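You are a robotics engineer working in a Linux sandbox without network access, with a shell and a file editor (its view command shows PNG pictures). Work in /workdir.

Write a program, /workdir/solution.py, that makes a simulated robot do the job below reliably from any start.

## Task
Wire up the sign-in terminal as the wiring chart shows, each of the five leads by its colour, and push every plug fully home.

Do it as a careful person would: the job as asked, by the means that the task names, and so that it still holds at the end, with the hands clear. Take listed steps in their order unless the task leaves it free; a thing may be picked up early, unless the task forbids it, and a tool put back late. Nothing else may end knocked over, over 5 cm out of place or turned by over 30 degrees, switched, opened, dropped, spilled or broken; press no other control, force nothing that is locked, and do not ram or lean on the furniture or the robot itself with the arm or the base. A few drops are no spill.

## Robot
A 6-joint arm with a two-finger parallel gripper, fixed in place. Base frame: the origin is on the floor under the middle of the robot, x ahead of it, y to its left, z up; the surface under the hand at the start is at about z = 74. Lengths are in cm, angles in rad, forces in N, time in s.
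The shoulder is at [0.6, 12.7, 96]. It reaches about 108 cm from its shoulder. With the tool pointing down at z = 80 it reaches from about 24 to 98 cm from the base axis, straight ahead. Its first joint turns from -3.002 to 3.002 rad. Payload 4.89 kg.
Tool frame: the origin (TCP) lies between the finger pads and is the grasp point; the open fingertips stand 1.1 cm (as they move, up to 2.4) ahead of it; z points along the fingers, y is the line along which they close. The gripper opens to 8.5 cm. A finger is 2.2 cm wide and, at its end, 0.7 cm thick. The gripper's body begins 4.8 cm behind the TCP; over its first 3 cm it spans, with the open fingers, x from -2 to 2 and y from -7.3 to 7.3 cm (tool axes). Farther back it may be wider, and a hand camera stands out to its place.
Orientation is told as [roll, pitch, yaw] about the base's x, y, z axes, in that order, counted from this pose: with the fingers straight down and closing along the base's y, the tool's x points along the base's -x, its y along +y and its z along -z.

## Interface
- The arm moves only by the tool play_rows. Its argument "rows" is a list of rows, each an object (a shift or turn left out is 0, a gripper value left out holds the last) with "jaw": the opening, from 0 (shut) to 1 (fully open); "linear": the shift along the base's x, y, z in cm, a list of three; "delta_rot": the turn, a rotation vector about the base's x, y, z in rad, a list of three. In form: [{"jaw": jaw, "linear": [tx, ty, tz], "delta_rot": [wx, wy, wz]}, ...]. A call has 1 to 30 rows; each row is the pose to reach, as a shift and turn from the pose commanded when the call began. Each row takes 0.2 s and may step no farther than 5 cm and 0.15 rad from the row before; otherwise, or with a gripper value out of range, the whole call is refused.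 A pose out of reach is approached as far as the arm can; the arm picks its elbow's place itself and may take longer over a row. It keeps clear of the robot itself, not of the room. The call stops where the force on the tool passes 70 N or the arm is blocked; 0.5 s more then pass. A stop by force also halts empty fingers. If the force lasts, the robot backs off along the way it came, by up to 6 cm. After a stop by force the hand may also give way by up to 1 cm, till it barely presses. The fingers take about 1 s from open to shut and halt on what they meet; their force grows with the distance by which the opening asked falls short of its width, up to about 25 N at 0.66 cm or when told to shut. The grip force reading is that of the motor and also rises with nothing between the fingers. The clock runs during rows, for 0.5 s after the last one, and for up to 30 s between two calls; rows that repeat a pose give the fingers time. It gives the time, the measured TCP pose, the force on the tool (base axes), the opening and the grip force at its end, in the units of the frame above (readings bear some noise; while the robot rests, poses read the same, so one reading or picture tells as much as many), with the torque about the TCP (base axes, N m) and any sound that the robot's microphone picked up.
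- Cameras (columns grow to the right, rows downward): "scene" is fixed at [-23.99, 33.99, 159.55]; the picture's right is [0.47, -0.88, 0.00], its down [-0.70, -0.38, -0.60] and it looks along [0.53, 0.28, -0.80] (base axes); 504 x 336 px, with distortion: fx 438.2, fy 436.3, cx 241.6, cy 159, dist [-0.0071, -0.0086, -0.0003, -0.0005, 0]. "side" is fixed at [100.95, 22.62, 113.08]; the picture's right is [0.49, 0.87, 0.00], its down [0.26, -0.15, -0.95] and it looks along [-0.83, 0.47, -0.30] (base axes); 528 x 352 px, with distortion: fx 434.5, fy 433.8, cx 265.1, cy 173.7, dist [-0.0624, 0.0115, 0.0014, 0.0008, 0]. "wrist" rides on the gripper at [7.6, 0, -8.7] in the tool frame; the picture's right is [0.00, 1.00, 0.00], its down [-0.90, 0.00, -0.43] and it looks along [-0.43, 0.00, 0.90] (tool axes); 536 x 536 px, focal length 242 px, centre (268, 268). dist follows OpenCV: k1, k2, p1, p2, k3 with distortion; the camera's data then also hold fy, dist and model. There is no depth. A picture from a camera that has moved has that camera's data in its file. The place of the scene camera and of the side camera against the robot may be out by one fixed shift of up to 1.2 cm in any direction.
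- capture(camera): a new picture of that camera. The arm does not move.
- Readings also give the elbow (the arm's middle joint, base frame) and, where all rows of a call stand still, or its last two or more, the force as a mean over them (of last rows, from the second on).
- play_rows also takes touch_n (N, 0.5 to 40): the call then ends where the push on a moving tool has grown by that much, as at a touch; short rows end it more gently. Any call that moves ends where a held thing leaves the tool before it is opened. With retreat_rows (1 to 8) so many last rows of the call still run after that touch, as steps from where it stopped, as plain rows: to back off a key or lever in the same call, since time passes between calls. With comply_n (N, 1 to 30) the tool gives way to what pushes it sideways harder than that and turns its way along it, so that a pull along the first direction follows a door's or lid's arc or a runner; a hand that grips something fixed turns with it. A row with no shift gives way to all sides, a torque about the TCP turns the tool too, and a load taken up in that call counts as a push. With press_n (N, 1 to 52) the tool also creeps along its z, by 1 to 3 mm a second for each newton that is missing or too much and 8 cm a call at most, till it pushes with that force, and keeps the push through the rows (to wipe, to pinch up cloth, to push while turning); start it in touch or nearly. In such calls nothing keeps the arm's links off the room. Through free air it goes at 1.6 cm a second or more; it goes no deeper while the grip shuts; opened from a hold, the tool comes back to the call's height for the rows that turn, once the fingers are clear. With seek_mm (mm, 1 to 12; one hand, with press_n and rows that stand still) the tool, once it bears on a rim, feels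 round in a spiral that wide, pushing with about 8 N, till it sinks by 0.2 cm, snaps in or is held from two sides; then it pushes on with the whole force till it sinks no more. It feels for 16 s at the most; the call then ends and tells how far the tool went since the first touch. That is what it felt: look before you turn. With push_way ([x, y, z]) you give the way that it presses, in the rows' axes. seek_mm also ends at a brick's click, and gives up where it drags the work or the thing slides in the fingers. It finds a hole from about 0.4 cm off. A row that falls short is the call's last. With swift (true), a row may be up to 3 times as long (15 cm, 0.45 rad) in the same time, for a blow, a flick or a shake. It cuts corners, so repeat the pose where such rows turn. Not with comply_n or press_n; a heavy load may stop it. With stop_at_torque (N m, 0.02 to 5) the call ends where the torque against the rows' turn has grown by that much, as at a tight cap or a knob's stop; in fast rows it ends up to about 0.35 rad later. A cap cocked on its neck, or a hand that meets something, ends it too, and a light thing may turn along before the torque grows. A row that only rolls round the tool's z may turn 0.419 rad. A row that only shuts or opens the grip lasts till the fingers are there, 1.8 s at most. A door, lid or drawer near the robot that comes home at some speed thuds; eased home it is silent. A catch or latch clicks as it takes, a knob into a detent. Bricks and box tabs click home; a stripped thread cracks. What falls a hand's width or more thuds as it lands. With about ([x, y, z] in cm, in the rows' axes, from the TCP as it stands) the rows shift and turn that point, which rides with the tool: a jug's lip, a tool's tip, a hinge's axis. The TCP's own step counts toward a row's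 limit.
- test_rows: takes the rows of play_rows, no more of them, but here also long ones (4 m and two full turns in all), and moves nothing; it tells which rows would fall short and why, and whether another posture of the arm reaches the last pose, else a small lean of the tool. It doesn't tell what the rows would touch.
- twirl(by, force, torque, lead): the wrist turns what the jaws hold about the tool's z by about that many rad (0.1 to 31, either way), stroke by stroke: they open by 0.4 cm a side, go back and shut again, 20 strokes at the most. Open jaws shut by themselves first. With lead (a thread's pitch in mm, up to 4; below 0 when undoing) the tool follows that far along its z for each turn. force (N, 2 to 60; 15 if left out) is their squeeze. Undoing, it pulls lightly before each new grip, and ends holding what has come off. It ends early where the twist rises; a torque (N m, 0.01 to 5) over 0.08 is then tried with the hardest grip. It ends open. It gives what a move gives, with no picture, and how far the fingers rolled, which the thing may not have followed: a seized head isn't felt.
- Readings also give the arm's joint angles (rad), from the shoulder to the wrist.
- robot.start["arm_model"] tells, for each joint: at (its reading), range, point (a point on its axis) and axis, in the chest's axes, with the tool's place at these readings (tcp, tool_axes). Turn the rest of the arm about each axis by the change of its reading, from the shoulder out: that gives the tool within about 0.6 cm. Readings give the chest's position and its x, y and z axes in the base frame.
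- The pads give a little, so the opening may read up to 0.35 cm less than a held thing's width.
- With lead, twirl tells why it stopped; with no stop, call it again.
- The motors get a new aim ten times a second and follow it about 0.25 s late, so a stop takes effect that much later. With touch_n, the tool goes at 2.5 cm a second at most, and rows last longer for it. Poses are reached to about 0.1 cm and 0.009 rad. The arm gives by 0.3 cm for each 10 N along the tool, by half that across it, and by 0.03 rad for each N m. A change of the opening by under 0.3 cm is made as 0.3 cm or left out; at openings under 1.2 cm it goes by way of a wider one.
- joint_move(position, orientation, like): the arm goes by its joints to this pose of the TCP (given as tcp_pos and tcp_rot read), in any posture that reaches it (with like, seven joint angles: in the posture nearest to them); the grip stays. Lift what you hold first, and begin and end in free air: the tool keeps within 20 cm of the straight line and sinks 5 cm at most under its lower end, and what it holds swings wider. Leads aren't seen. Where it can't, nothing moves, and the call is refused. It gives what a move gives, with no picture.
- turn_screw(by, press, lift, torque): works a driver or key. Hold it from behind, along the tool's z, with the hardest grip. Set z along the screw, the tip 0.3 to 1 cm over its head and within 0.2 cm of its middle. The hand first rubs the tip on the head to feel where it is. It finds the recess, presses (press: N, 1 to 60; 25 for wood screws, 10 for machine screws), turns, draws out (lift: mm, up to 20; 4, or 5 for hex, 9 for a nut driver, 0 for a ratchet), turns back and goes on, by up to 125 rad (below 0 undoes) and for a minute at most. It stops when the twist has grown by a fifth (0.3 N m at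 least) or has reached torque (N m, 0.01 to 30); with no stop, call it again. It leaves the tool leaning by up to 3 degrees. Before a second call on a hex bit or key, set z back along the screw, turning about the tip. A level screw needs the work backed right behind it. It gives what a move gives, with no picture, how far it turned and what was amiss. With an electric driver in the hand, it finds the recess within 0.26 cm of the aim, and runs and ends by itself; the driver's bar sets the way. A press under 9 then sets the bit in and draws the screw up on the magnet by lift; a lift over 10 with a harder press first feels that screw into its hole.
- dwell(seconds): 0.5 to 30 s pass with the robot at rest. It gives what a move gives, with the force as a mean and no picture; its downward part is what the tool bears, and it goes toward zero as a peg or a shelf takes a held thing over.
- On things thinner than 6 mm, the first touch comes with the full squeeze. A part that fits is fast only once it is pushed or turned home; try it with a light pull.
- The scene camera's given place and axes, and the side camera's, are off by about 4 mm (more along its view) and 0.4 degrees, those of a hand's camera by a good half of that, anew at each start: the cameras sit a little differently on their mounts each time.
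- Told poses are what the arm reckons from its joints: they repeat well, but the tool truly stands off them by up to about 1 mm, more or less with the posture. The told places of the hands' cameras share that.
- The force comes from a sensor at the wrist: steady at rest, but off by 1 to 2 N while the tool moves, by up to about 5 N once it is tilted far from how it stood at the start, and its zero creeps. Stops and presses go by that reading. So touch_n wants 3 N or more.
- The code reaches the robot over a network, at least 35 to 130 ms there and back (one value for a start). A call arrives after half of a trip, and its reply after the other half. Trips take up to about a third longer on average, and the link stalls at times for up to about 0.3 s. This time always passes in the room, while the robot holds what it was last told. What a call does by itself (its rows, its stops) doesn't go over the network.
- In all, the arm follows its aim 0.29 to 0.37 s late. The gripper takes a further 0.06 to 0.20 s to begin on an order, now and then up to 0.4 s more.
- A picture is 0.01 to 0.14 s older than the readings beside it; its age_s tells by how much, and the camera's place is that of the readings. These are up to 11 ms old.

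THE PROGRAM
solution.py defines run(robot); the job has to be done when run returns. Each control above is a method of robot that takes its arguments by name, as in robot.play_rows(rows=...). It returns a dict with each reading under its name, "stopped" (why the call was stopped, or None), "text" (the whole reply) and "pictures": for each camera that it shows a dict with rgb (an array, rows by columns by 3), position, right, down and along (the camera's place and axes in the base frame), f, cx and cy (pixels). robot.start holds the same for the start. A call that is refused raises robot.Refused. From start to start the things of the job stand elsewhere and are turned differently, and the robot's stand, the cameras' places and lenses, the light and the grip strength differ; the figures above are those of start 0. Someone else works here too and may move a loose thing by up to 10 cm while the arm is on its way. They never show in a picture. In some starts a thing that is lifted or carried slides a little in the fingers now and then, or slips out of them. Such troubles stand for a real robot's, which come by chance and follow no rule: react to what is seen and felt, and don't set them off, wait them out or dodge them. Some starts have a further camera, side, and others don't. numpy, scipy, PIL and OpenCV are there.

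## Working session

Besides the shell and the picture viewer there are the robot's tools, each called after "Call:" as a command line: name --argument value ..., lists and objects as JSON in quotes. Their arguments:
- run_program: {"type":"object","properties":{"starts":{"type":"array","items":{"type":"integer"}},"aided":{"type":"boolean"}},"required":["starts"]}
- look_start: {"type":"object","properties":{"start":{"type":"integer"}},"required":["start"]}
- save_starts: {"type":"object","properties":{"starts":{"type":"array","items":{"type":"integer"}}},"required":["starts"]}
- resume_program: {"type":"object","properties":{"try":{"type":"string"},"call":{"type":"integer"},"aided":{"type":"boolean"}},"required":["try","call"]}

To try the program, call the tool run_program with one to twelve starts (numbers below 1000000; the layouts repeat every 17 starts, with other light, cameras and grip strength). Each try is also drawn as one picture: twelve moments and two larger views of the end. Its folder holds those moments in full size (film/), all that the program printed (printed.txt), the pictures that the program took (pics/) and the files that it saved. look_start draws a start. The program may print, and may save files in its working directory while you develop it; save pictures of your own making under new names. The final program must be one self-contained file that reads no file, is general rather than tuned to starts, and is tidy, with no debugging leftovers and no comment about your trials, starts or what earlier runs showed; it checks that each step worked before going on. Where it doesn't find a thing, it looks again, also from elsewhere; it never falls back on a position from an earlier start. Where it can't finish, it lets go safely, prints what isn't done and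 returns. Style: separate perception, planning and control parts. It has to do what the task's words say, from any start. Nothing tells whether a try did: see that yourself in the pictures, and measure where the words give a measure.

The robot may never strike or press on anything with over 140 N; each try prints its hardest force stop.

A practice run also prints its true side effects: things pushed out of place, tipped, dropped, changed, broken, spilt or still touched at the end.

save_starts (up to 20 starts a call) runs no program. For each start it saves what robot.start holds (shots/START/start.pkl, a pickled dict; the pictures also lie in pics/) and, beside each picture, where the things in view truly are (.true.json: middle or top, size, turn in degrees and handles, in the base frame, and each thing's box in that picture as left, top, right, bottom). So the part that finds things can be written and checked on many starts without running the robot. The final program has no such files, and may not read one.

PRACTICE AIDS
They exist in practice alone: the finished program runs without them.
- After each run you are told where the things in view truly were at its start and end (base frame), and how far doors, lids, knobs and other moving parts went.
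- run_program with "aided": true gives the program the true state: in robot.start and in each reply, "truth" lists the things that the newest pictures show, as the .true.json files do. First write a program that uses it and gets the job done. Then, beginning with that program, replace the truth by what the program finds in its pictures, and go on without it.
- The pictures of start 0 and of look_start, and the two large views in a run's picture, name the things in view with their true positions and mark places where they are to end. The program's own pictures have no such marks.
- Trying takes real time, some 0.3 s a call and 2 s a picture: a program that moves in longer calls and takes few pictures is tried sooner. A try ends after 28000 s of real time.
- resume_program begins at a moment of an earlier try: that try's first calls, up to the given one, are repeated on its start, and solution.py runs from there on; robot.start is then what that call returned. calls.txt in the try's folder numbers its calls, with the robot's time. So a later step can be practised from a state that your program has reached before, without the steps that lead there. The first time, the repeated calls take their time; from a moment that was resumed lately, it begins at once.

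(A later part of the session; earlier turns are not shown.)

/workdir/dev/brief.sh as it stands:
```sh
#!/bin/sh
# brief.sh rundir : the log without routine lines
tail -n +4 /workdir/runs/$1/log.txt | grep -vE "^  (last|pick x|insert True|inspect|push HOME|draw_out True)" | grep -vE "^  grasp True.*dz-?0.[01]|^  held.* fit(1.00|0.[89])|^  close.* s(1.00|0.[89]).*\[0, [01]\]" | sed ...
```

```bash
cd /workdir && cat src/p6_job.py
```

```text
# ======================================================================================================================
# The job: looking
# ======================================================================================================================

# Viewpoints: the camera's row coordinates, then the tool's heading off the row's, its lean and its roll.
CHART_VIEWPOINTS = ((5, -15, 24, 0.0, 1.0, 0.0), (-7, -16, 22, -0.1, 1.05, 0.0))
STATION_VIEWPOINTS = ((-22, -16, 27, 0.3, 0.45, 0.0), (-36, -16, 26, -0.1, 0.45, 0.2), (-34, -17, 14, -0.3, 0.6, 0.0),
                      (-20, -17, 14, 0.35, 0.6, -0.25), (-7, -17, 13, -0.3, 0.65, 0.25), (7, -17, 13, 0.3, 0.65, -0.25),
                      (20, -17, 14, -0.35, 0.6, 0.25), (33, -17, 14, 0.2, 0.6, 0.0), (31, -17, 25, -0.1, 0.45, 0.0),
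                      (17, -14, 27, -0.3, 0.3, 0.3), (0, -10, 38, 0.0, -0.15, 0.0))
TABLE_VIEWPOINTS = ((21, -22, 36, 0.0, 0.05, 0.0), (-21, -22, 36, 0.0, 0.05, 0.0))
FURTHER_VIEWPOINTS = ((-21, -31, 34, 0.0, -0.2, 0.0), (21, -31, 34, 0.0, -0.2, 0.0))
REST_VIEWPOINT = (0, -25, 30, 0.0, 0.3, 0.0)


class Scout:
    """Takes the hand camera round and tells what it finds. Where it misses something, it looks again from elsewhere."""
    SEARCH_HEIGHT, CLOSE_HEIGHT = 38.0, 21.0
    SEARCH_AZIMUTHS, SEARCH_RADIUS = (0.9, 1.6, 0.2, -0.6, -1.4), 66.0
    SURVEY_OFFSETS = ((0, 0, 0), (4, -2, 1), (-4, 1, 2), (8, -4, 0))
    CABLE_HEIGHTS = (CABLE_RADIUS, 1.0, 1.8, 2.6)

    def __init__(self, hand, arm):
        self.hand, self.arm = hand, arm
        self.row = self.station = None

    def go_to(self, viewpoint):
        *coordinates, turn, lean, roll = viewpoint
        place = self.row.point(*coordinates)
        pose = self.arm.turned_to(place, self.row.heading + turn, lean, roll).placing(CAMERA_IN_TOOL, place)
        self.hand.travel(self.arm.within_reach(pose))

    def look_from(self, viewpoint):
        """A view from as near to the viewpoint as the hand gets."""
        self.go_to(viewpoint)
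        return self.hand.look()

    def look_here(self):
        return LeadView(self.hand.look(), self.station)

    def look_at_leads(self, viewpoints):
        return [LeadView(self.look_from(viewpoint), self.station) for viewpoint in viewpoints]

    def look_closely(self, place, offsets=((-7, -10), (7, -10), (0, 0))):
        right, inward, _ = self.row.coordinates(place)
        return self.look_at_leads((right + across, min(inward + ahead, -3), self.CLOSE_HEIGHT, 0.0, 0.15, 0.0)
                                  for across, ahead in offsets)

    def seek_terminal(self, place, heading):
        """A rough Row as it is seen from high over a place, or None."""
        place = np.array([*place[:2], ROUGH_TABLE_HEIGHT + self.SEARCH_HEIGHT])
        self.hand.shift(max(place[2] - self.hand.pose.position[2], 0) * UP, opening=FULL_OPENING)
        self.hand.move(self.arm.within_reach(self.arm.turned_to(place, heading, 0.3)))
        return find_terminal(self.hand.look())

    def find_row(self, scene):
        """Seek the terminal where the fixed camera shows the leads, then all round; confirm it from its front."""
        spot = colourful_spot(scene)
        azimuths = self.SEARCH_AZIMUTHS if spot is None else (np.arctan2(spot[1], spot[0]), *self.SEARCH_AZIMUTHS)
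        for azimuth, turn in itertools.product(azimuths, (0, 0.7, -0.7)):
            row = self.seek_terminal(self.SEARCH_RADIUS * level(azimuth), azimuth + turn)
            self.row = row and self.seek_terminal(row.point(0, -14, 0), row.heading)
            if self.row:
                return
        raise JobError('the terminal is not in sight')

    def survey(self):
        """Calibrate the camera, read the chart and measure the ports."""
        def look_from_all(viewpoints):
            return [self.look_from(np.add(viewpoint, (*offset, 0, 0, 0))) for viewpoint in viewpoints]

        chart_views, views, wiring = [], [], None
        for offset in self.SURVEY_OFFSETS:
            chart_views = chart_views if wiring else look_from_all(CHART_VIEWPOINTS)
            views += look_from_all(STATION_VIEWPOINTS)
            mount = calibrate_mount(chart_views + views[-len(STATION_VIEWPOINTS):])
            if mount is None:
                continue
            self.hand.mount = mount
            chart_views, views = ([view.remounted(mount) for view in group] for group in (chart_views, views))
            wiring = wiring or read_wiring(chart_views, self.row)
            self.station = wiring and find_station(chart_views + views, self.row, wiring)
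            if self.station:
                self.row, self.hand.table = self.station.row, self.station.row.table
                return
        raise JobError('not all ports were found' if wiring else 'the chart could not be read')

    def look_over_table(self):
        """An Overview of the loose plugs and the leads."""
        overview = Overview(self.look_at_leads(TABLE_VIEWPOINTS), self.station)
        if overview.is_complete:
            return overview
        return Overview(overview.lead_views + self.look_at_leads(FURTHER_VIEWPOINTS), self.station)

    def measure_lying(self, rough):
        """A loose plug as it is measured from close by (None if it is not found there), and the views of it."""
        lead_views = self.look_closely(rough.centre)
        sheet = Sheet.around(rough.centre, self.row.right, -self.row.inward, 12, 12, 0.1)
        guess = min(spot_plugs(lead_views, sheet, rough.colour, rough.kind), default=None,
                    key=lambda plug: length(plug.centre - rough.centre))
        return guess and fit_lying_plug(lead_views, guess), lead_views

    def still_lies(self, plug):
        """Whether a plug under the hand is still where it was measured."""
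        now = fit_plug([self.look_here()], plug, LYING_SPREAD / 10, reaches=(0.3, 0.2))
        return now.support >= 0.5 and length(now.centre - plug.centre) < 0.25

    def measure_cable(self, place, colour):
        """The spots near a place where a lead's cable can be taken, on the table or hanging over it."""
        lead_views = self.look_closely(place)
        sheets = [level_sheet(self.row, place, height, 20, 16, 0.08) for height in self.CABLE_HEIGHTS]
        return [spot for sheet in sheets for spot in spot_cable(lead_views, sheet, colour)]

    def measure_seated(self, ports):
        """The plugs in neighbouring ports, None for a port that shows no plug."""
        middle, plugs = np.mean([port.position for port in ports], axis=0), [None] * len(ports)
        for offsets in (((-3, -4), (3, -4)), ((-6, -9), (6, -9))):
            lead_views = self.look_closely(middle, offsets)
            for number, port in enumerate(ports):
                plug = plugs[number] or fit_seated_plug(lead_views, self.station.seated(port))
                plugs[number] = plug if plug.support >= 0.45 else None
            if all(plugs):
                break
        return plugs


# ======================================================================================================================
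# The job: handling
# ======================================================================================================================

class Fitter:
    """Puts the plugs into their ports one by one, and checks each step before the next."""
    MOST_TASKS = 80
    MOST_STANDING_OUT, MOST_SKEW = 0.11, 0.07
    RIM_FORCES, LEAST_SUPPORTS = (12.0, 18.0), (0.7, 0.4)  # for the first and the second round at a port
    SEARCH_OFFSETS = ((0, 0), (0, -0.28), (0, 0.28), (0.24, -0.14), (-0.24, -0.14), (0.24, 0.14), (-0.24, 0.14),
                      (0, -0.55), (0, 0.55))
    SEARCH_PITCHES = (0, -0.06, 0.06, -0.12, 0.12)

    def __init__(self, hand, arm, scout):
        self.hand, self.scout, self.station, self.row = hand, scout, scout.station, scout.row
        self.poses = PosePlanner(arm, self.station)
        self.draws, self.tasks = DrawPlanner(self.poses), TaskPlanner(self.poses)
        self.overview, self.reseated = None, []

    def wire_up(self):
        for _ in range(self.MOST_TASKS):
            if self.station.open_ports():
                self.do_next_task()
            elif self.inspect():
                return
        raise JobError('too many attempts')

    def do_next_task(self):
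        self.overview = self.scout.look_over_table()
        task = self.tasks.next_task(self.overview)
        if task.action is Action.MOVE_OVER:
            self.move_over(task.port)
        if task.action is Action.CONNECT:
            task = self.connect(task)
        if task.action is Action.DRAW:
            self.draw_out(task.port.colour, task.plug)
        self.tasks.record(task)

    def inspect(self):
        """Look at every port, and reseat a plug that is not fully home. Tells whether all were right."""
        ports = self.station.ports
        plugs = [plug for pair in zip(ports[::2], ports[1::2]) for plug in self.scout.measure_seated(pair)]
        faults = [(port, plug) for port, plug in zip(ports, plugs) if not (plug and self.is_home(plug, port))]
        for port, plug in faults:
            self.replug(plug, port, port)
            self.reseated.append(port)
        return not faults

    def is_home(self, plug, port):
        """Whether a plug is fully in. Each time that it snaps in anew, more is put down to the pull of its cable."""
        play = 1 + 0.4 * self.reseated.count(port)
        return (self.row.distance(plug.front) < play * self.MOST_STANDING_OUT
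                and abs(plug.axes[:, 0] @ self.row.right) < play * self.MOST_SKEW)

    def connect(self, task):
        """Pick a loose plug and put it into its port. Gives the task, changed to DRAW if the plug is not free."""
        plug, lead_views = self.scout.measure_lying(task.plug)
        if not plug:
            return task
        grip = self.tasks.grip_for(plug, task.port, lead_views, self.overview.plugs_but(task.plug))
        if not grip or plug.support <= 0.6:
            return Task(Action.DRAW, task.port, plug)
        held = self.hand.hover_over(grip) and self.scout.still_lies(plug) and self.take(plug, grip)
        if not held:
            return task
        if carried := self.carry(held, grip, task.port):
            self.plug_in(carried, task.port)
        elif self.hand.shut() and self.hand.holds(held):
            self.hand.put_back(grip)
            return Task(Action.DRAW, task.port, plug)
        else:
            self.hand.let_go()
        return task

    def take(self, plug, grip):
        """Shut the fingers on a plug. Gives it in the tool frame, or None after letting go again."""
        if self.hand.grasp(grip):
            plug = min(plug, plug.turned_over(), key=lambda lying: abs(lying.width - self.hand.opening))
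            if self.hand.holds(plug):
                return plug.held_at(self.hand.pose)
        self.hand.let_go()
        return None

    def carry(self, held, grip, port):
        """Lift the held plug and bring it before its port. Gives it as it sits now, or None if it is not free."""
        if not self.hand.draw_towards(grip.pose.shifted(self.poses.CARRY_HEIGHT * UP)):
            return None
        lead_view = self.scout.look_here()
        if carries_other_lead(lead_view, held) and self.tasks.wants_clear_plug(held.colour):
            return None
        held = fit_held_plug(lead_view, held, self.LEAST_SUPPORTS[0])
        return held if self.hand.draw_towards(self.poses.stand_off(held, port)) else None

    def plug_in(self, held, port):
        """Push the held plug home from in front of its port, and let go; lay it down if that fails."""
        for rim_force, least_support in zip(self.RIM_FORCES, self.LEAST_SUPPORTS) if held.fits_port else ():
            held = fit_held_plug(self.scout.look_here(), held, least_support)
            port.filled = self.insert(held, port, rim_force)
            if port.filled or not (self.hand.holds(held) and self.hand.move(self.poses.stand_off(held, port), step=1)):
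                break
        if self.hand.holds_something and not port.filled:
            pose = self.poses.resting_pose(held, port, self.overview)
            if not self.hand.draw_towards(pose.shifted(3 * UP)):
                self.hand.set_down()
                return
            self.hand.feel_towards(pose)
        self.hand.let_go()

    def insert(self, held, port, rim_force):
        """Try round the port while the tip meets its rim, and other pitches while it jams. Tells whether it is home."""
        inward, seated, tip = self.row.inward, self.station.seated(port), held.kind.tip
        homes = [home for pitch in self.SEARCH_PITCHES if (home := self.poses.home_pose(held.pitched(pitch), port))]
        offsets = [right * self.row.right + up * UP for right, up in self.SEARCH_OFFSETS]
        if not (homes and self.hand.draw_towards(homes[0].shifted(-(tip + 2) * inward))):
            return False
        while homes and offsets:
            in_line = self.hand.draw_towards(homes[0].shifted(offsets[0] - (tip + 0.4) * inward), step=0.4)
            outcome = self.hand.push(held, seated, rim_force) if in_line and self.hand.holds(held) else Push.FAILED
            if outcome is Push.HOME:
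                return True
            self.hand.shift(-(0.5 if outcome is Push.ON_RIM else tip) * inward, step=0.25)
            if outcome is Push.FAILED:
                break
            (offsets if outcome is Push.ON_RIM else homes).pop(0)
        self.hand.shift(-2.5 * inward, step=0.4)
        return False

    def move_over(self, port):
        """Bring the plug from a lead's other port into this one."""
        source, = self.station.filled_ports(port.colour)
        plug, = self.scout.measure_seated([source])
        self.replug(plug, source, port)

    def replug(self, plug, source, port):
        """Take the plug, if there is one, out of a port and put it into the same or another one.

        The way to another one draws the lead away from the boxes. A plug that does not come out is left as it is."""
        source.filled = False
        if not plug:
            return
        seated = self.station.seated(source)
        plug = replace(seated, centre=seated.centre - self.row.distance(plug.front) * self.row.inward)
        grip = self.poses.seated_grip(plug, port)
        held = grip and self.hand.hover_over(grip) and self.take(plug, grip)
        if held and self.hand.shift(-3 * self.row.inward, step=0.4):
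            if source is not port:
                self.hand.draw_towards(self.poses.stand_off(held, source, self.poses.FAR_OFF))
            self.hand.draw_towards(self.poses.stand_off(held, port))
            self.plug_in(held, port)
        else:
            self.hand.set_down()
            source.filled = True

    def draw_out(self, colour, plug):
        """Draw a plug into the open by its cable. The next look over the table tells how that came out."""
        overview = self.overview
        end = plug.centre if plug else self.draws.lead_end(overview, colour)
        if end is None:
            return
        rough = self.draws.plan(spot_cable(overview.lead_views, overview.sheet, colour), end, colour, overview)
        place = rough[0].pose.position if rough else self.draws.place_on_lead(overview, colour, end)
        plan = self.draws.plan(self.scout.measure_cable(place, colour), end, colour, overview)
        self.draws.record(plan[0].pose.position if plan else place)
        if not plan:
            return
        grip, goal = plan
        if not (self.hand.hover_over(grip) and self.hand.grasp(grip)):
            self.hand.let_go()
        elif self.hand.shift(1.5 * UP, step=1) and self.hand.draw_towards(goal.shifted(1.5 * UP)):
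            self.hand.feel_towards(goal.shifted(0.4 * UP))
            self.hand.let_go(self.poses.CABLE_RELEASE)
        else:
            self.hand.put_back(grip)


def run(robot):
    hand, arm = Hand(robot), Arm(robot.start)
    scout = Scout(hand, arm)
    try:
        scout.find_row(View(robot.start['pictures']['scene']))
        scout.survey()
        Fitter(hand, arm, scout).wire_up()
    except Exception as error:
        names = [port.name for port in scout.station.open_ports()] if scout.station else ['all']
        print(f'Not done: {error}. Ports without their plug: {", ".join(names) or "none, but not all are confirmed"}.')
        hand.set_down()
    if scout.row:
        scout.go_to(REST_VIEWPOINT)
```

```bash
cd /workdir && dev/brief.sh 033_start137 170 | grep -v drawplan
```

```text
TASK t68 v17 CHIME DRAW green [-15.7 -2.9 0.7] h171 r-1 s1.00 seen 10 of 10 sb0
 grasp False lean0.00 roll-0.15 dz0.11 w 0.0 21.9
TASK t101 v22 CHIME DRAW green [-15.7 -2.9 0.7] h172 r1 s1.00 seen 10 of 10 sb1
TASK t145 v27 DOOR CHIME connect green [13. -5.5 0.6] h12 r1 s1.00 seen 10 of 10 sb2
TASK t216 v35 CHIME DRAW green [-19.4 -15.3 0.7] h169 r-0 s0.96 seen 9 of 9 sb0
TASK t263 v40 CHIME connect green [ 3.1 -20.6 0.7] h165 r0 s0.99 seen 9 of 9 sb1
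TASK t335 v48 POWER PACK DRAW black [ 8.4 -7.9 0.6] h-1 r-0 s1.00 seen 8 of 8 sb0
TASK t384 v53 POWER PACK connect black [-13.1 -9.3 0.6] h18 r-0 s1.00 seen 8 of 8 sb1
TASK t470 v61 POWER DRAW black [ -3. -13.8 0.7] h178 r-1 s1.00 seen 7 of 7 sb0
TASK t525 v68 POWER DRAW black [ 13. -27. 0.7] h148 r-2 s1.00 seen 7 of 7 sb1
TASK t579 v75 POWER DRAW None seen 6 of 7 sb2
TASK t630 v82 POWER MOVE None seen 7 of 7 sb3
 t652 heard: pop
 reseat True POWER PACK False POWER True
TASK t723 v89 POWER PACK connect black [ 22.3 -42.9 0.6] h-68 r1 s1.00 seen 7 of 7 sb0
TASK t803 v97 NETWORK BOX connect yellow [ 38.9 -17.9 0.6] h30 r0 s1.00 seen 6 of 6 sb0
TASK t876 v105 NET DRAW yellow [ -3. -21.3 0.8] h153 r1 s1.00 seen 5 of 5 sb0
TASK t919 v110 NET DRAW yellow [ 13.2 -22.7 0.6] h131 r1 s0.81 seen 5 of 5 sb1
TASK t962 v115 NET DRAW yellow [ 6.6 -19.7 0.8] h132 r-0 s0.78 seen 5 of 5 sb2
TASK t1004 v120 NET DRAW yellow [ 14.4 -22. 0.6] h162 r-0 s1.00 seen 5 of 5 sb3
TASK t1052 v127 NET DRAW yellow [ 23.1 -28.3 0.5] h136 r-1 s0.89 seen 5 of 5 sb4
TASK t1103 v132 NET DRAW yellow [ 32.4 -29.1 0.6] h-180 r-0 s0.88 seen 5 of 5 sb5
 grasp False lean0.00 roll0.00 dz0.04 w 0.0 20.2
TASK t1139 v137 NET DRAW yellow [ 32.3 -29.1 0.6] h-178 r1 s0.83 seen 5 of 5 sb6
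TASK t1189 v142 NET MOVE None seen 5 of 5 sb7
 t1209 heard: pop
 reseat True NETWORK BOX False NET True
TASK t1274 v147 NETWORK BOX DRAW yellow [ 34.7 -27.4 0.6] h-78 r1 s1.00 seen 5 of 5 sb0
TASK t1323 v152 NETWORK BOX DRAW yellow [ 11.9 -27.2 0.6] h-114 r-3 s1.00 seen 5 of 5 sb1
TASK t1372 v157 NETWORK BOX DRAW yellow [ 1.2 -30.4 1.2] h-48 r-0 s0.87 seen 5 of 5 sb2
TASK t1417 v162 NETWORK BOX DRAW yellow [-10.1 -22.6 0.9] h-54 r-2 s0.84 seen 5 of 5 sb3
TASK t1468 v167 NETWORK BOX MOVE None seen 5 of 5 sb4
 t1488 heard: pop
 reseat True NET False NETWORK BOX True
TASK t1552 v172 NET DRAW yellow [ -2. -15.3 0.7] h-175 r-1 s0.81 seen 5 of 5 sb0
TASK t1594 v177 NET MOVE None seen 5 of 5 sb1
 t1615 heard: pop
 reseat True NETWORK BOX False NET True
TASK t1688 v184 NETWORK BOX DRAW yellow [ 9.7 -28.8 1.1] h-140 r-2 s0.76 seen 5 of 5 sb0
 move short t1720 v187 [27.2 58.71 78.4 ] -0.76 at [32.38 58.78 78.34] -0.96  8: TOUCH [] [3.1, 1.7, -0.3]
 put_back None
TASK t1746 v191 NETWORK BOX connect yellow [ 9.7 -29. 1.1] h-123 r-4 s0.82 seen 5 of 5 sb1
 held t1775 v196 x-0.43 z2.20 lean12.4 s0.94 fit0.58 rise 13 y-0.00 w 1.21
 lay_down roll -0.9
TASK t1813 v200 NETWORK BOX connect yellow [ 26.1 -26.6 0.9] h-13 r1 s0.93 seen 5 of 5 sb2
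 lay_down roll -0.9
TASK t1872 v209 NETWORK BOX DRAW yellow [ 27.8 -24.3 0.9] h-5 r-1 s1.00 seen 5 of 5 sb3
TASK t1923 v216 NETWORK BOX connect yellow [ 20.2 -27.4 0.8] h-19 r-1 s0.96 seen 5 of 5 sb4
 lay_down roll -0.9
TASK t1984 v225 NETWORK BOX connect yellow [ 27.8 -24.7 0.9] h-5 r-0 s0.98 seen 5 of 5 sb5
 lay_down roll -0.9
TASK t2042 v234 NETWORK BOX DRAW yellow [ 27.7 -24.5 1. ] h-3 r0 s0.97 seen 5 of 5 sb6
TASK t2094 v241 NETWORK BOX MOVE None seen 5 of 5 sb7
 t2114 heard: pop
 reseat True NET False NETWORK BOX True
TASK t2187 v248 NET MOVE None seen 5 of 5 sb0
 t2208 heard: pop
 reseat True NETWORK BOX False NET True
TASK t2281 v255 NETWORK BOX connect yellow [ 17.7 -31. 0.8] h-32 r-1 s1.00 seen 5 of 5 sb0
 lay_down roll -0.9
TASK t2344 v264 NETWORK BOX connect yellow [ 27.1 -22.6 0.8] h8 r1 s0.96 seen 5 of 5 sb1
 lay_down roll -0.9
TASK t2400 v273 NETWORK BOX DRAW yellow [ 27. -22.7 0.8] h9 r-1 s0.94 seen 5 of 5 sb2
TASK t2449 v280 NETWORK BOX DRAW yellow [ 20. -25.5 0.6] h-8 r1 s0.94 seen 5 of 5 sb3
TASK t2498 v287 NETWORK BOX connect yellow [ 12.8 -29.4 0.9] h-28 r-0 s0.99 seen 5 of 5 sb4
 lay_down roll -0.9
TASK t2561 v296 NETWORK BOX connect yellow [ 26.2 -22.2 0.7] h19 r-1 s0.91 seen 5 of 5 sb5
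 lay_down roll -0.9
TASK t2615 v305 NETWORK BOX DRAW yellow [ 26.8 -21.5 0.7] h21 r1 s0.96 seen 5 of 5 sb6
TASK t2666 v312 NETWORK BOX MOVE None seen 5 of 5 sb7
 t2685 heard: pop
 reseat True NET False NETWORK BOX True
TASK t2759 v319 NET MOVE None seen 5 of 5 sb0
 t2779 heard: pop
 reseat True NETWORK BOX False NET True
TASK t2852 v326 NETWORK BOX connect yellow [ 19.9 -29.7 0.9] h-15 r0 s0.98 seen 5 of 5 sb0
 lay_down roll -0.9
TASK t2914 v335 NETWORK BOX connect yellow [ 26.9 -21.3 0.7] h22 r1 s0.99 seen 5 of 5 sb1
 lay_down roll -0.9
TASK t2969 v344 NETWORK BOX DRAW yellow [ 26.7 -21.9 0.8] h20 r-2 s0.98 seen 5 of 5 sb2
TASK t3020 v351 NETWORK BOX DRAW yellow [ 19. -24.7 0.8] h7 r0 s0.96 seen 5 of 5 sb3
TASK t3071 v358 NETWORK BOX connect yellow [ 13.4 -28.8 0.9] h-16 r1 s0.99 seen 5 of 5 sb4
 lay_down roll -0.9
TASK t3134 v367 NETWORK BOX connect yellow [ 26. -21.1 0.8] h28 r-1 s1.00 seen 5 of 5 sb5
 lay_down roll -0.9
TASK t3189 v376 NETWORK BOX DRAW yellow [ 25.8 -21.2 0.6] h26 r0 s0.95 seen 5 of 5 sb6
TASK t3238 v383 NETWORK BOX MOVE None seen 5 of 5 sb7
 t3258 heard: pop
 reseat True NET False NETWORK BOX True
TASK t3332 v390 NET MOVE None seen 5 of 5 sb0
 t3352 heard: pop
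 reseat True NETWORK BOX False NET True
TASK t3427 v397 NETWORK BOX connect yellow [ 19.2 -29.1 0.9] h-10 r-0 s0.97 seen 5 of 5 sb0
 lay_down roll -0.9
TASK t3487 v406 NETWORK BOX connect yellow [ 26. -20.9 0.6] h28 r-1 s0.96 seen 5 of 5 sb1
 lay_down roll -0.9
TASK t3544 v415 NETWORK BOX DRAW yellow [ 25.9 -21. 0.9] h29 r-2 s0.96 seen 5 of 5 sb2
TASK t3593 v422 NETWORK BOX DRAW yellow [ 18.1 -23.9 1. ] h11 r3 s0.98 seen 5 of 5 sb3
TASK t3644 v429 NETWORK BOX connect yellow [ 26.2 -21.2 0.7] h38 r-0 s0.94 seen 5 of 5 sb4
 lay_down roll -0.9
TASK t3698 v438 NETWORK BOX connect yellow [ 27.2 -20.1 0.7] h40 r-1 s0.89 seen 5 of 5 sb5
 lay_down roll -0.9
TASK t3751 v447 NETWORK BOX DRAW yellow [ 27.5 -20.2 0.7] h41 r-0 s0.91 seen 5 of 5 sb6
TASK t3798 v454 NETWORK BOX MOVE None seen 5 of 5 sb7
 t3818 heard: pop
 reseat True NET False NETWORK BOX True
TASK t3891 v461 NET MOVE None seen 5 of 5 sb0
 t3912 heard: pop
 reseat True NETWORK BOX False NET True
TASK t3984 v468 NETWORK BOX connect yellow [ 18.7 -30.1 0.9] h-9 r0 s1.00 seen 5 of 5 sb0
 lay_down roll -0.9
TASK t4044 v477 NETWORK BOX connect yellow [ 25.6 -21.2 0.7] h37 r-0 s0.88 seen 5 of 5 sb1
 lay_down roll -0.9
TASK t4099 v486 NETWORK BOX DRAW yellow [ 25.9 -20.9 0.8] h40 r-2 s0.86 seen 5 of 5 sb2
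TASK t4150 v493 NETWORK BOX DRAW yellow [ 19.4 -25.5 1.1] h-1 r3 s0.98 seen 5 of 5 sb3
TASK t4199 v500 NETWORK BOX connect yellow [ 12.3 -29. 0.8] h-20 r1 s0.93 seen 5 of 5 sb4
 lay_down roll -0.9
TASK t4261 v509 NETWORK BOX connect yellow [ 26.2 -21.3 0.7] h33 r2 s0.98 seen 5 of 5 sb5
 lay_down roll -0.9
TASK t4315 v518 NETWORK BOX DRAW yellow [ 26.1 -10. 0.6] h81 r-1 s0.91 seen 5 of 5 sb6
 grasp False lean0.00 roll0.00 dz0.03 w 0.55 3.5
TASK t4356 v525 NETWORK BOX MOVE None seen 5 of 5 sb7
 t4375 heard: pop
 reseat True NET False NETWORK BOX True
TASK t4448 v532 NET DRAW yellow [ 24.3 -13. 0.6] h109 r0 s0.96 seen 5 of 5 sb0
TASK t4491 v539 NET connect yellow [ 29.5 -26.2 1. ] h12 r0 s0.80 seen 5 of 5 sb1
 lay_down roll -0.9
TASK t4554 v548 NET DRAW yellow [ 1.8 -18.1 1. ] h110 r2 s0.84 seen 4 of 5 sb2
 move short t4590 v551 [70.04 54.27 77.9 ] -2.34 at [69.56 54.48 77.8 ] -2.33  12: the force on the tool changed by as much as was asked; the co [] [-2.3, 1.0, 0.9]
 put_back None
TASK t4621 v555 NET connect yellow [ 16.1 -14. 0.7] h148 r-1 s0.65 seen 5 of 5 sb3
 close yellow [ 15.9 -13.8 0.7] h150 r-2 s0.81 [1, 1]
TASK t4650 v565 NET DRAW yellow [ 16.2 -14. 0.7] h147 r1 s0.63 seen 5 of 5 sb4
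TASK t4674 v572 NET connect yellow [ 16.2 -14. 0.7] h147 r-1 s0.63 seen 5 of 5 sb5
 grasp False lean0.19 roll0.00 dz0.41 w 2.44 0.4
 pick None
TASK t4709 v580 NET connect yellow [ 17.3 -14.4 0.7] h149 r-1 s0.63 seen 5 of 5 sb6
 close yellow [ 16.8 -14.1 0.6] h157 r-3 s0.78 [0, 1]
 grasp False lean0.18 roll0.00 dz0.39 w 2.64 0.2
 pick None
TASK t4744 v588 NET MOVE None seen 5 of 5 sb7
 t4763 heard: pop
 reseat True NETWORK BOX False NET True
 set_down Traceback most recent call last:
 File "solution.py", line 1801, in run
 Fitterhand, arm, scout.wire_up
 ~~~~~~~~~~~~~~~~~~~~~~~~~~~~~~~~^^
 File "solution.py", line 1645, in wire_up
 raise JobError'too many attempts'
<run_path>.JobError: too many attempts

END t4824 v591 cpu618 ['BADGE PRINTER', 'CARD READER', 'PRINTER', 'READER', 'NETWORK BOX']
```

```bash
cd /workdir && cat src/p4_plan.py
```

```text
# ======================================================================================================================
# Planning
# ======================================================================================================================

HOVER_HEIGHT = 6.0


class Arm:
    """The arm's kinematics, to tell which poses it reaches."""
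    JOINT_MARGIN = 0.15

    def __init__(self, start):
        model, chest = start['arm_model'], np.array(start['chest axes'])
        turning = np.any(model['axis'], axis=1)
        self.points = start['chest position'] + np.array(model['point'])[turning] @ chest
        self.axes = unit(np.array(model['axis'])[turning] @ chest)
        self.play = (np.array(model['range']).T - model['at']).T[turning] + (self.JOINT_MARGIN, -self.JOINT_MARGIN)
        self.start = Pose.of(start)

    def azimuth(self, position):
        x, y, _ = position - self.points[0]
        return np.arctan2(y, x)

    def turned_to(self, position, heading, lean=0.0, roll=0.0):
        """A pose with that turn of the heading which lies in the range of the wrist."""
        return Pose(position, nearest_turn(heading, self.azimuth(position) - 0.2), lean, roll)

    def forward(self, changes):
        """The tool's position and axes and the Jacobian, with the joints turned by so much from the start."""
        rotation, shift, points, axes = np.eye(3), np.zeros(3), [], []
        turns = Rotation.from_rotvec(self.axes * changes[:, None]).as_matrix()
        for point, axis, turn in zip(self.points, self.axes, turns):
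            points.append(rotation @ point + shift)
            axes.append(rotation @ axis)
            rotation, shift = rotation @ turn, shift + rotation @ (point - turn @ point)
        position = rotation @ self.start.position + shift
        return position, rotation @ self.start.axes, np.hstack([np.cross(axes, position - points), axes]).T

    def reaches(self, pose):
        swing = self.azimuth(pose.position) - self.azimuth(self.start.position)
        changes = np.array([swing, 0, 0, 0, 0, swing - pose.heading + self.start.heading])
        for _ in range(25):
            position, axes, jacobian = self.forward(changes)
            error = np.concatenate([pose.position - position, Rotation.from_matrix(pose.axes @ axes.T).as_rotvec()])
            if np.abs(error).max() < 0.003:
                return np.all((changes > self.play[:, 0]) & (changes < self.play[:, 1]))
            step = np.linalg.lstsq(jacobian, error, rcond=1e-5)[0]
            changes += step / max(1, np.abs(step).max() / 0.4)
        return False

    def within_reach(self, pose):
        """The pose, drawn in toward the base if the arm does not reach that far."""
        poses = (pose.shifted(-distance * level(self.azimuth(pose.position))) for distance in range(0, 24, 2))
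        return next(filter(self.reaches, poses), pose)


@lru_cache(None)
def gripper_cloud(opening):
    """Points all over the gripper and its camera, in the tool frame."""
    camera = CAMERA_IN_TOOL + cuboid((-2.5, 2.5), (-3, 3), (-3, 1.5))
    return np.concatenate([np.linspace(first, second, 7) for part in (*gripper_parts(opening), camera)
                           for first, second in itertools.combinations(part, 2)])


def gripper_at(pose, opening):
    return pose.to_base(gripper_cloud(round(opening, 1)))


@dataclass(frozen=True)
class Grip:
    """Where the fingers shut, and how far they are open when they come down."""
    pose: Pose
    opening: float


class PosePlanner:
    """Finds poses in which the gripper takes and places plugs and cables without meeting anything else."""
    LOW_GRIP, HIGH_GRIP = 0.12, 0.45  # the fingertips' height over the table; the high one passes over a cable
    PAD_SETBACK = 0.7
    CABLE_OPENING, CABLE_RELEASE, PLUG_RELEASE = 1.6, 4.0, 3.0
    CARRY_HEIGHT, STAND_OFF, FAR_OFF = 5.0, 9.0, 27.0
    TOPPLE_ROLL = 0.9

    def __init__(self, arm, station):
        self.arm, self.station, self.row = arm, station, station.row

    def is_clear(self, pose, opening, plugs=()):
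        """Whether the gripper can come straight down to this pose."""
        cloud = gripper_at(pose, opening)
        return (all(self.station.clearance(cloud + lift * UP) > 0.15 for lift in (0, 1, 2, 3))
                and all(plug.clearance(cloud) > 0.1 for plug in plugs)
                and self.arm.reaches(pose) and self.arm.reaches(pose.shifted(HOVER_HEIGHT * UP)))

    def above_table(self, pose, opening, height):
        """The pose, raised until no part of the gripper is lower than this over the table while the fingers shut."""
        lowest = min(gripper_at(pose, width)[:, 2].min() for width in (opening, 1.0))
        return pose.shifted(max(self.row.table + height - lowest, 0) * UP)

    def pose_for(self, held, front):
        """The pose that has the held plug level, pointing into the boxes, with the front of its body at a place."""
        axes = attitude(self.row.heading, 0, 0) @ held.axes.T
        heading, dip, roll = Rotation.from_matrix(axes @ TOOL_DOWN.T).as_euler('ZYX')
        return self.arm.turned_to(front, heading, -dip, roll).placing(held.front, front)

    def stand_off(self, held, port, distance=STAND_OFF):
        """The pose in which the held plug waits in front of its port."""
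        return self.pose_for(held, port.position - distance * self.row.inward + (self.CARRY_HEIGHT - PORT_HEIGHT) * UP)

    def home_pose(self, held, port):
        """The pose in which the held plug is fully home, or None if the gripper does not get there."""
        pose = self.pose_for(held, port.position)
        room = block_clearance(self.station.boxes, self.row.coordinates(gripper_at(pose, held.width + 0.8)))
        return pose if room > 0.05 and pose.lean < 0.75 and self.arm.reaches(pose) else None

    def resting_pose(self, held, port, overview):
        """A pose that lays the held plug down in the open in front of its port; askew if it has to tip over."""
        right = self.row.coordinates(port.position)[0]
        places = self.row.place(cuboid(right - np.sign(right) * np.arange(10), range(-20, -9), [held.height / 2 + 0.1]))
        place = places[np.minimum(overview.room(other_colours(port.colour), places), 3).argmax()]
        upright = self.pose_for(held, place + BODY_LENGTH / 2 * self.row.inward)
        for roll in () if held.fits_port else (-self.TOPPLE_ROLL, self.TOPPLE_ROLL):
            askew = replace(upright, roll=roll).placing(held.centre, place)
            askew = self.above_table(askew, self.PLUG_RELEASE, self.HIGH_GRIP)
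            if self.is_clear(askew, self.PLUG_RELEASE):
                return askew
        return self.above_table(upright, self.PLUG_RELEASE, self.LOW_GRIP)

    def grip_at(self, plug, lean, gap, height):
        """A grip on a plug's body that leans toward its tip, with a gap on either side and a height over the table."""
        opening = plug.width + 2 * gap
        pad_end = plug.place([BODY_LENGTH / 2 - self.PAD_SETBACK - PAD_HALF_WIDTH * np.cos(lean), 0,
                              self.LOW_GRIP - plug.height / 2 + PAD_HALF_WIDTH * np.sin(lean)])
        pose = self.arm.turned_to(pad_end, plug.heading, lean + plug.rise).placing(fingertip(plug.width) * UP, pad_end)
        return Grip(self.above_table(pose, opening, height), opening)

    def serves(self, grip, plug, port, others=()):
        """Whether the fingers get to a grip on a plug, and with it to the port with some reach to spare."""
        home = self.is_clear(grip.pose, grip.opening, others) and self.home_pose(plug.held_at(grip.pose), port)
        return home and self.arm.reaches(home.shifted(0.6 * self.row.inward))

    def plug_grip(self, plug, port, cable_beside, others):
        """A grip with which a loose plug can be taken and put into the port, or None."""
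        leans = (0.22, 0.33, 0.45, 0.55) if cable_beside else (0.33, 0.22, 0.45, 0.55, 0.62, 0.69)
        grips = (self.grip_at(plug, lean, gap, self.HIGH_GRIP if cable_beside else self.LOW_GRIP)
                 for lean in leans for gap in (0.6, 0.35))
        return next((grip for grip in grips if self.serves(grip, plug, port, others)), None)

    def seated_grip(self, plug, port):
        """A grip with which a seated plug, even one that is askew, can be taken and put into the port; or None."""
        grips = (self.grip_at(plug, lean, 0.9, 0) for lean in (0.33, 0.45, 0.55, 0.62, 0.69))
        return next((grip for grip in grips if self.serves(grip, plug, port)), None)

    def cable_grip(self, place, heading, end, plugs):
        """A grip on a cable that runs along this heading, facing the lead's end if it can; or None."""
        heading += np.pi * (level(heading) @ (end - place) < 0)
        for turn, tilt, lean in itertools.product((0, np.pi), (0, 0.15), (0, 0.15)):
            roll = tilt * np.sign(level(heading + turn + np.pi / 2) @ self.row.inward)
            pose = self.arm.turned_to(place, heading + turn, lean, roll).placing(fingertip(1.0) * UP, place - 1.3 * UP)
            pose = self.above_table(pose, 1.0, 0.0)
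            if self.is_clear(pose, self.CABLE_OPENING, plugs):
                return Grip(pose, self.CABLE_OPENING)
        return None


class DrawPlanner:
    """Plans how to draw a plug into the open by its cable, from near the boxes or from under other leads.

    Each place on the cable is weighed with each of the SHIFTS, so arrays run over the places, then over the shifts."""
    SHIFTS = np.array([distance * level(step * np.pi / 12) for distance in (7, 11, 16, 22) for step in range(24)])

    def __init__(self, poses):
        self.poses, self.station, self.row = poses, poses.station, poses.row
        self.random = np.random.default_rng(0)
        self.places_tried = []

    def lead_end(self, overview, colour):
        """The best guess at a plug that is not in sight: the part of its lead farthest from the other end; or None."""
        points = overview.lead_points(colour)
        if not len(points):
            return None
        other_end, *_ = (*(plug.centre for plug in overview.plugs_of(colour)),
                         *(port.position for port in self.station.filled_ports(colour)),
                         points[cdist(points, points).sum(1).argmin()])
        along = overview.along_lead(colour, other_end, points)
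        return points[np.where(along < 1.5 * CABLE_LENGTH, along, -along).argmax()]

    def place_on_lead(self, overview, colour, end):
        """Some place on a lead, a short way from its end."""
        points = overview.lead_points(colour)
        points = points[np.abs(length(points - end) - 13) < 8]
        return self.random.choice(points) if len(points) else end

    def landings(self, end, places, spans):
        """Where the lead's end comes to lie, trailing behind the fingers by its span of cable."""
        landings = end
        for share in np.linspace(0, 1, 16):
            rope = landings - places - share * self.SHIFTS
            landings = landings - unit(rope) * np.maximum(length(rope) - spans, 0)[..., None]
        return landings

    def grip_costs(self, scores, places, spans, colour, overview):
        """Low for a place that is clearly seen, near the plug, apart from other leads and not tried before."""
        tried = sum(length((places - place)[..., :2]) < 2 for place in self.places_tried)
        bundled = overview.room(other_colours(colour), places) < 0.6
        return 5 * (1 - scores) + 0.15 * spans + 3 * bundled + 1.5 * tried

    def way_costs(self, places, landings, overview):
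        """Low for a short way that keeps off the wired leads and takes the plug out from under them."""
        goals = places + self.SHIFTS
        hooks_wired, stays_under = (overview.room(self.station.wired, np.linspace(start, goals, 16)).min(0) < 1.2
                                    for start in (np.broadcast_to(places, goals.shape), landings))
        return 0.04 * length(self.SHIFTS) + 8 * hooks_wired + 3 * stays_under

    def landing_costs(self, end, landings, goals, colour, overview):
        """Low where the plug ends in a new place, off the boxes and the other leads, and points toward the ports."""
        distance = self.row.distance(landings)
        return (np.maximum(6 - length(landings - end), 0)
                + np.maximum(10 - distance, 0) + 0.3 * np.maximum(distance - 24, 0)
                - np.minimum(overview.room(other_colours(colour), landings), 3.5)
                + 5 * np.maximum(0.1 - unit(landings - goals) @ self.row.inward, 0))

    def allowed(self, places, along, colour):
        """Which shifts stay in the work area and do not strain a plug that is in its port."""
        goals = places + self.SHIFTS
        right, inward, _ = np.moveaxis(self.row.coordinates(goals), -1, 0)
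        allowed = (inward < -8) & (inward > -32) & (np.abs(right) < 42)
        for port in self.station.filled_ports(colour):
            slack = np.maximum(CABLE_LENGTH - 1.15 * along, length(places - port.position) - 1)
            allowed &= length(goals - port.position) < slack
        return allowed

    def plan(self, spots, end, colour, overview):
        """The grip at one of the spots on the cable and the pose to let go at, or None."""
        spots = [spot for spot in spots if length(spot[1] - end) > 4]
        if not spots:
            return None
        scores, places, headings = (np.array(column)[:, None] for column in zip(*spots))
        along = overview.along_lead(colour, end, places[:, 0])[:, None]
        spans = np.minimum(along, 1.25 * length(places - end))
        landings, goals = self.landings(end, places, spans), places + self.SHIFTS
        costs = (self.grip_costs(scores, places, spans, colour, overview) + self.way_costs(places, landings, overview)
                 + self.landing_costs(end, landings, goals, colour, overview))
        costs += self.random.uniform(0, 0.4, costs.shape)
        costs[~self.allowed(places, along, colour)] = np.inf
        for spot in costs.min(1).argsort():
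            grip = self.poses.cable_grip(places[spot, 0], headings[spot, 0], end, overview.plugs)
            for shift in costs[spot].argsort()[:10] if grip else ():
                before, after = end - places[spot, 0], landings[spot, shift] - goals[spot, shift]
                turn = np.clip(np.arctan2(np.cross(before, after)[2], before @ after), -1.2, 1.2)
                goal = replace(grip.pose.shifted(self.SHIFTS[shift]), heading=grip.pose.heading + turn)
                if np.isfinite(costs[spot, shift]) and self.poses.is_clear(goal, self.poses.CABLE_RELEASE):
                    return grip, goal
        return None

    def record(self, place):
        self.places_tried.append(place)


class Action(Enum):
    """Connect a loose plug, draw it into the open, or move its lead's other plug over from the port that has it."""
    CONNECT, DRAW, MOVE_OVER = range(3)


@dataclass(frozen=True)
class Task:
    """What to do for an open port, and its loose plug (None if it is not in sight)."""
    action: Action
    port: Port
    plug: Plug


class TaskPlanner:
    """Chooses what to do next. It keeps count of what has been tried on each lead since it last got a plug in."""

    def __init__(self, poses):
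        self.poses, self.station, self.row = poses, poses.station, poses.row
        self.attempts = {colour: [] for colour in COLOURS}

    def record(self, task):
        colour = task.port.colour
        self.attempts[colour] = [] if task.port.filled else [*self.attempts[colour], task.action]

    def wants_clear_plug(self, colour):
        """Whether a plug under another lead is still to be drawn out, rather than taken as it lies."""
        return self.attempts[colour].count(Action.DRAW) < 8

    def grip_for(self, plug, port, lead_views, others):
        """A grip on a loose plug, or None if it is to be drawn into the open first."""
        covered, cable_beside = surroundings(lead_views, plug)
        if (covered and self.wants_clear_plug(plug.colour)) or abs(plug.rise) > 0.4:
            return None
        return self.poses.plug_grip(plug, port, cable_beside, others)

    def lies_free(self, plug, port, overview):
        """Whether a plug can be picked, without lifting a wired lead that may then be carried along."""
        attempts, points = self.attempts[plug.colour], overview.lead_points(plug.colour)
        behind = points[(length(points - plug.centre) < 9) & ((points - plug.centre) @ plug.axes[:, 0] < 0)]
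        under_wired = np.any(overview.room(self.station.wired, behind) < 0.4)
        if (under_wired and attempts.count(Action.DRAW) < 2) or attempts[-2:] == [Action.CONNECT] * 2:
            return False
        return self.grip_for(plug, port, overview.lead_views, overview.plugs_but(plug)) is not None

    def would_wind(self, plug, port, other_port):
        """Whether a plug would cross its own cable on the way to its port, and so wind it round the fingers."""
        right, inward, _ = self.row.coordinates(other_port.position) - self.row.coordinates(plug.centre)
        bearing = self.row.heading - np.arctan2(right, inward)
        side = np.sign((port.position - other_port.position) @ self.row.right)
        return side * (self.poses.arm.turned_to(plug.centre, plug.heading).heading - bearing) > 0.6

    def wants_move_over(self, port, plugs):
        """Whether a lead that is in at one end is better off with that end in this port."""
        attempts, other_ports = self.attempts[port.colour], self.station.filled_ports(port.colour)
        if not other_ports or Action.MOVE_OVER in attempts[-3:]:
            return False
        return len(attempts) >= 7 or any(plug.support >= 0.8 and self.would_wind(plug, port, *other_ports)
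                                         for plug in plugs)

    def options(self, colour, overview):
        """The tasks that are open for a lead, each with its cost.

        A begun lead comes first, then the one nearest the boxes, before others hang over it; a stubborn one waits."""
        ports = self.station.open_ports(colour)
        plugs = sorted(overview.plugs_of(colour), key=lambda plug: plug.centre @ self.row.right)
        distances = [self.row.distance(plug.centre) for plug in plugs]
        cost = np.mean(distances or [20]) if len(ports) == 2 else -10
        cost += 5 * max(len(self.attempts[colour]) - 2, 0)
        if ports and self.wants_move_over(ports[0], plugs):
            yield cost - 5, Task(Action.MOVE_OVER, ports[0], None)
        if len(plugs) < len(ports):
            yield cost + 10, Task(Action.DRAW, ports[0], None)
            if plugs and plugs[0].axes[:, 0] @ self.row.right > 0:
                ports.reverse()
        for plug, port, distance in zip(plugs, ports, distances):
            if self.lies_free(plug, port, overview):
                other_ends = [other.centre for other in plugs if other is not plug]
                stretch = length(other_ends[0] - port.position) if other_ends else 36
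                yield cost + 0.5 * max(32 - stretch, 0) - 0.02 * stretch, Task(Action.CONNECT, port, plug)
            else:
                yield cost + (-2 if distance < 5.5 else 3), Task(Action.DRAW, port, plug)

    def next_task(self, overview):
        options = (option for colour in COLOURS for option in self.options(colour, overview))
        return min(options, key=lambda option: option[0])[1]
```

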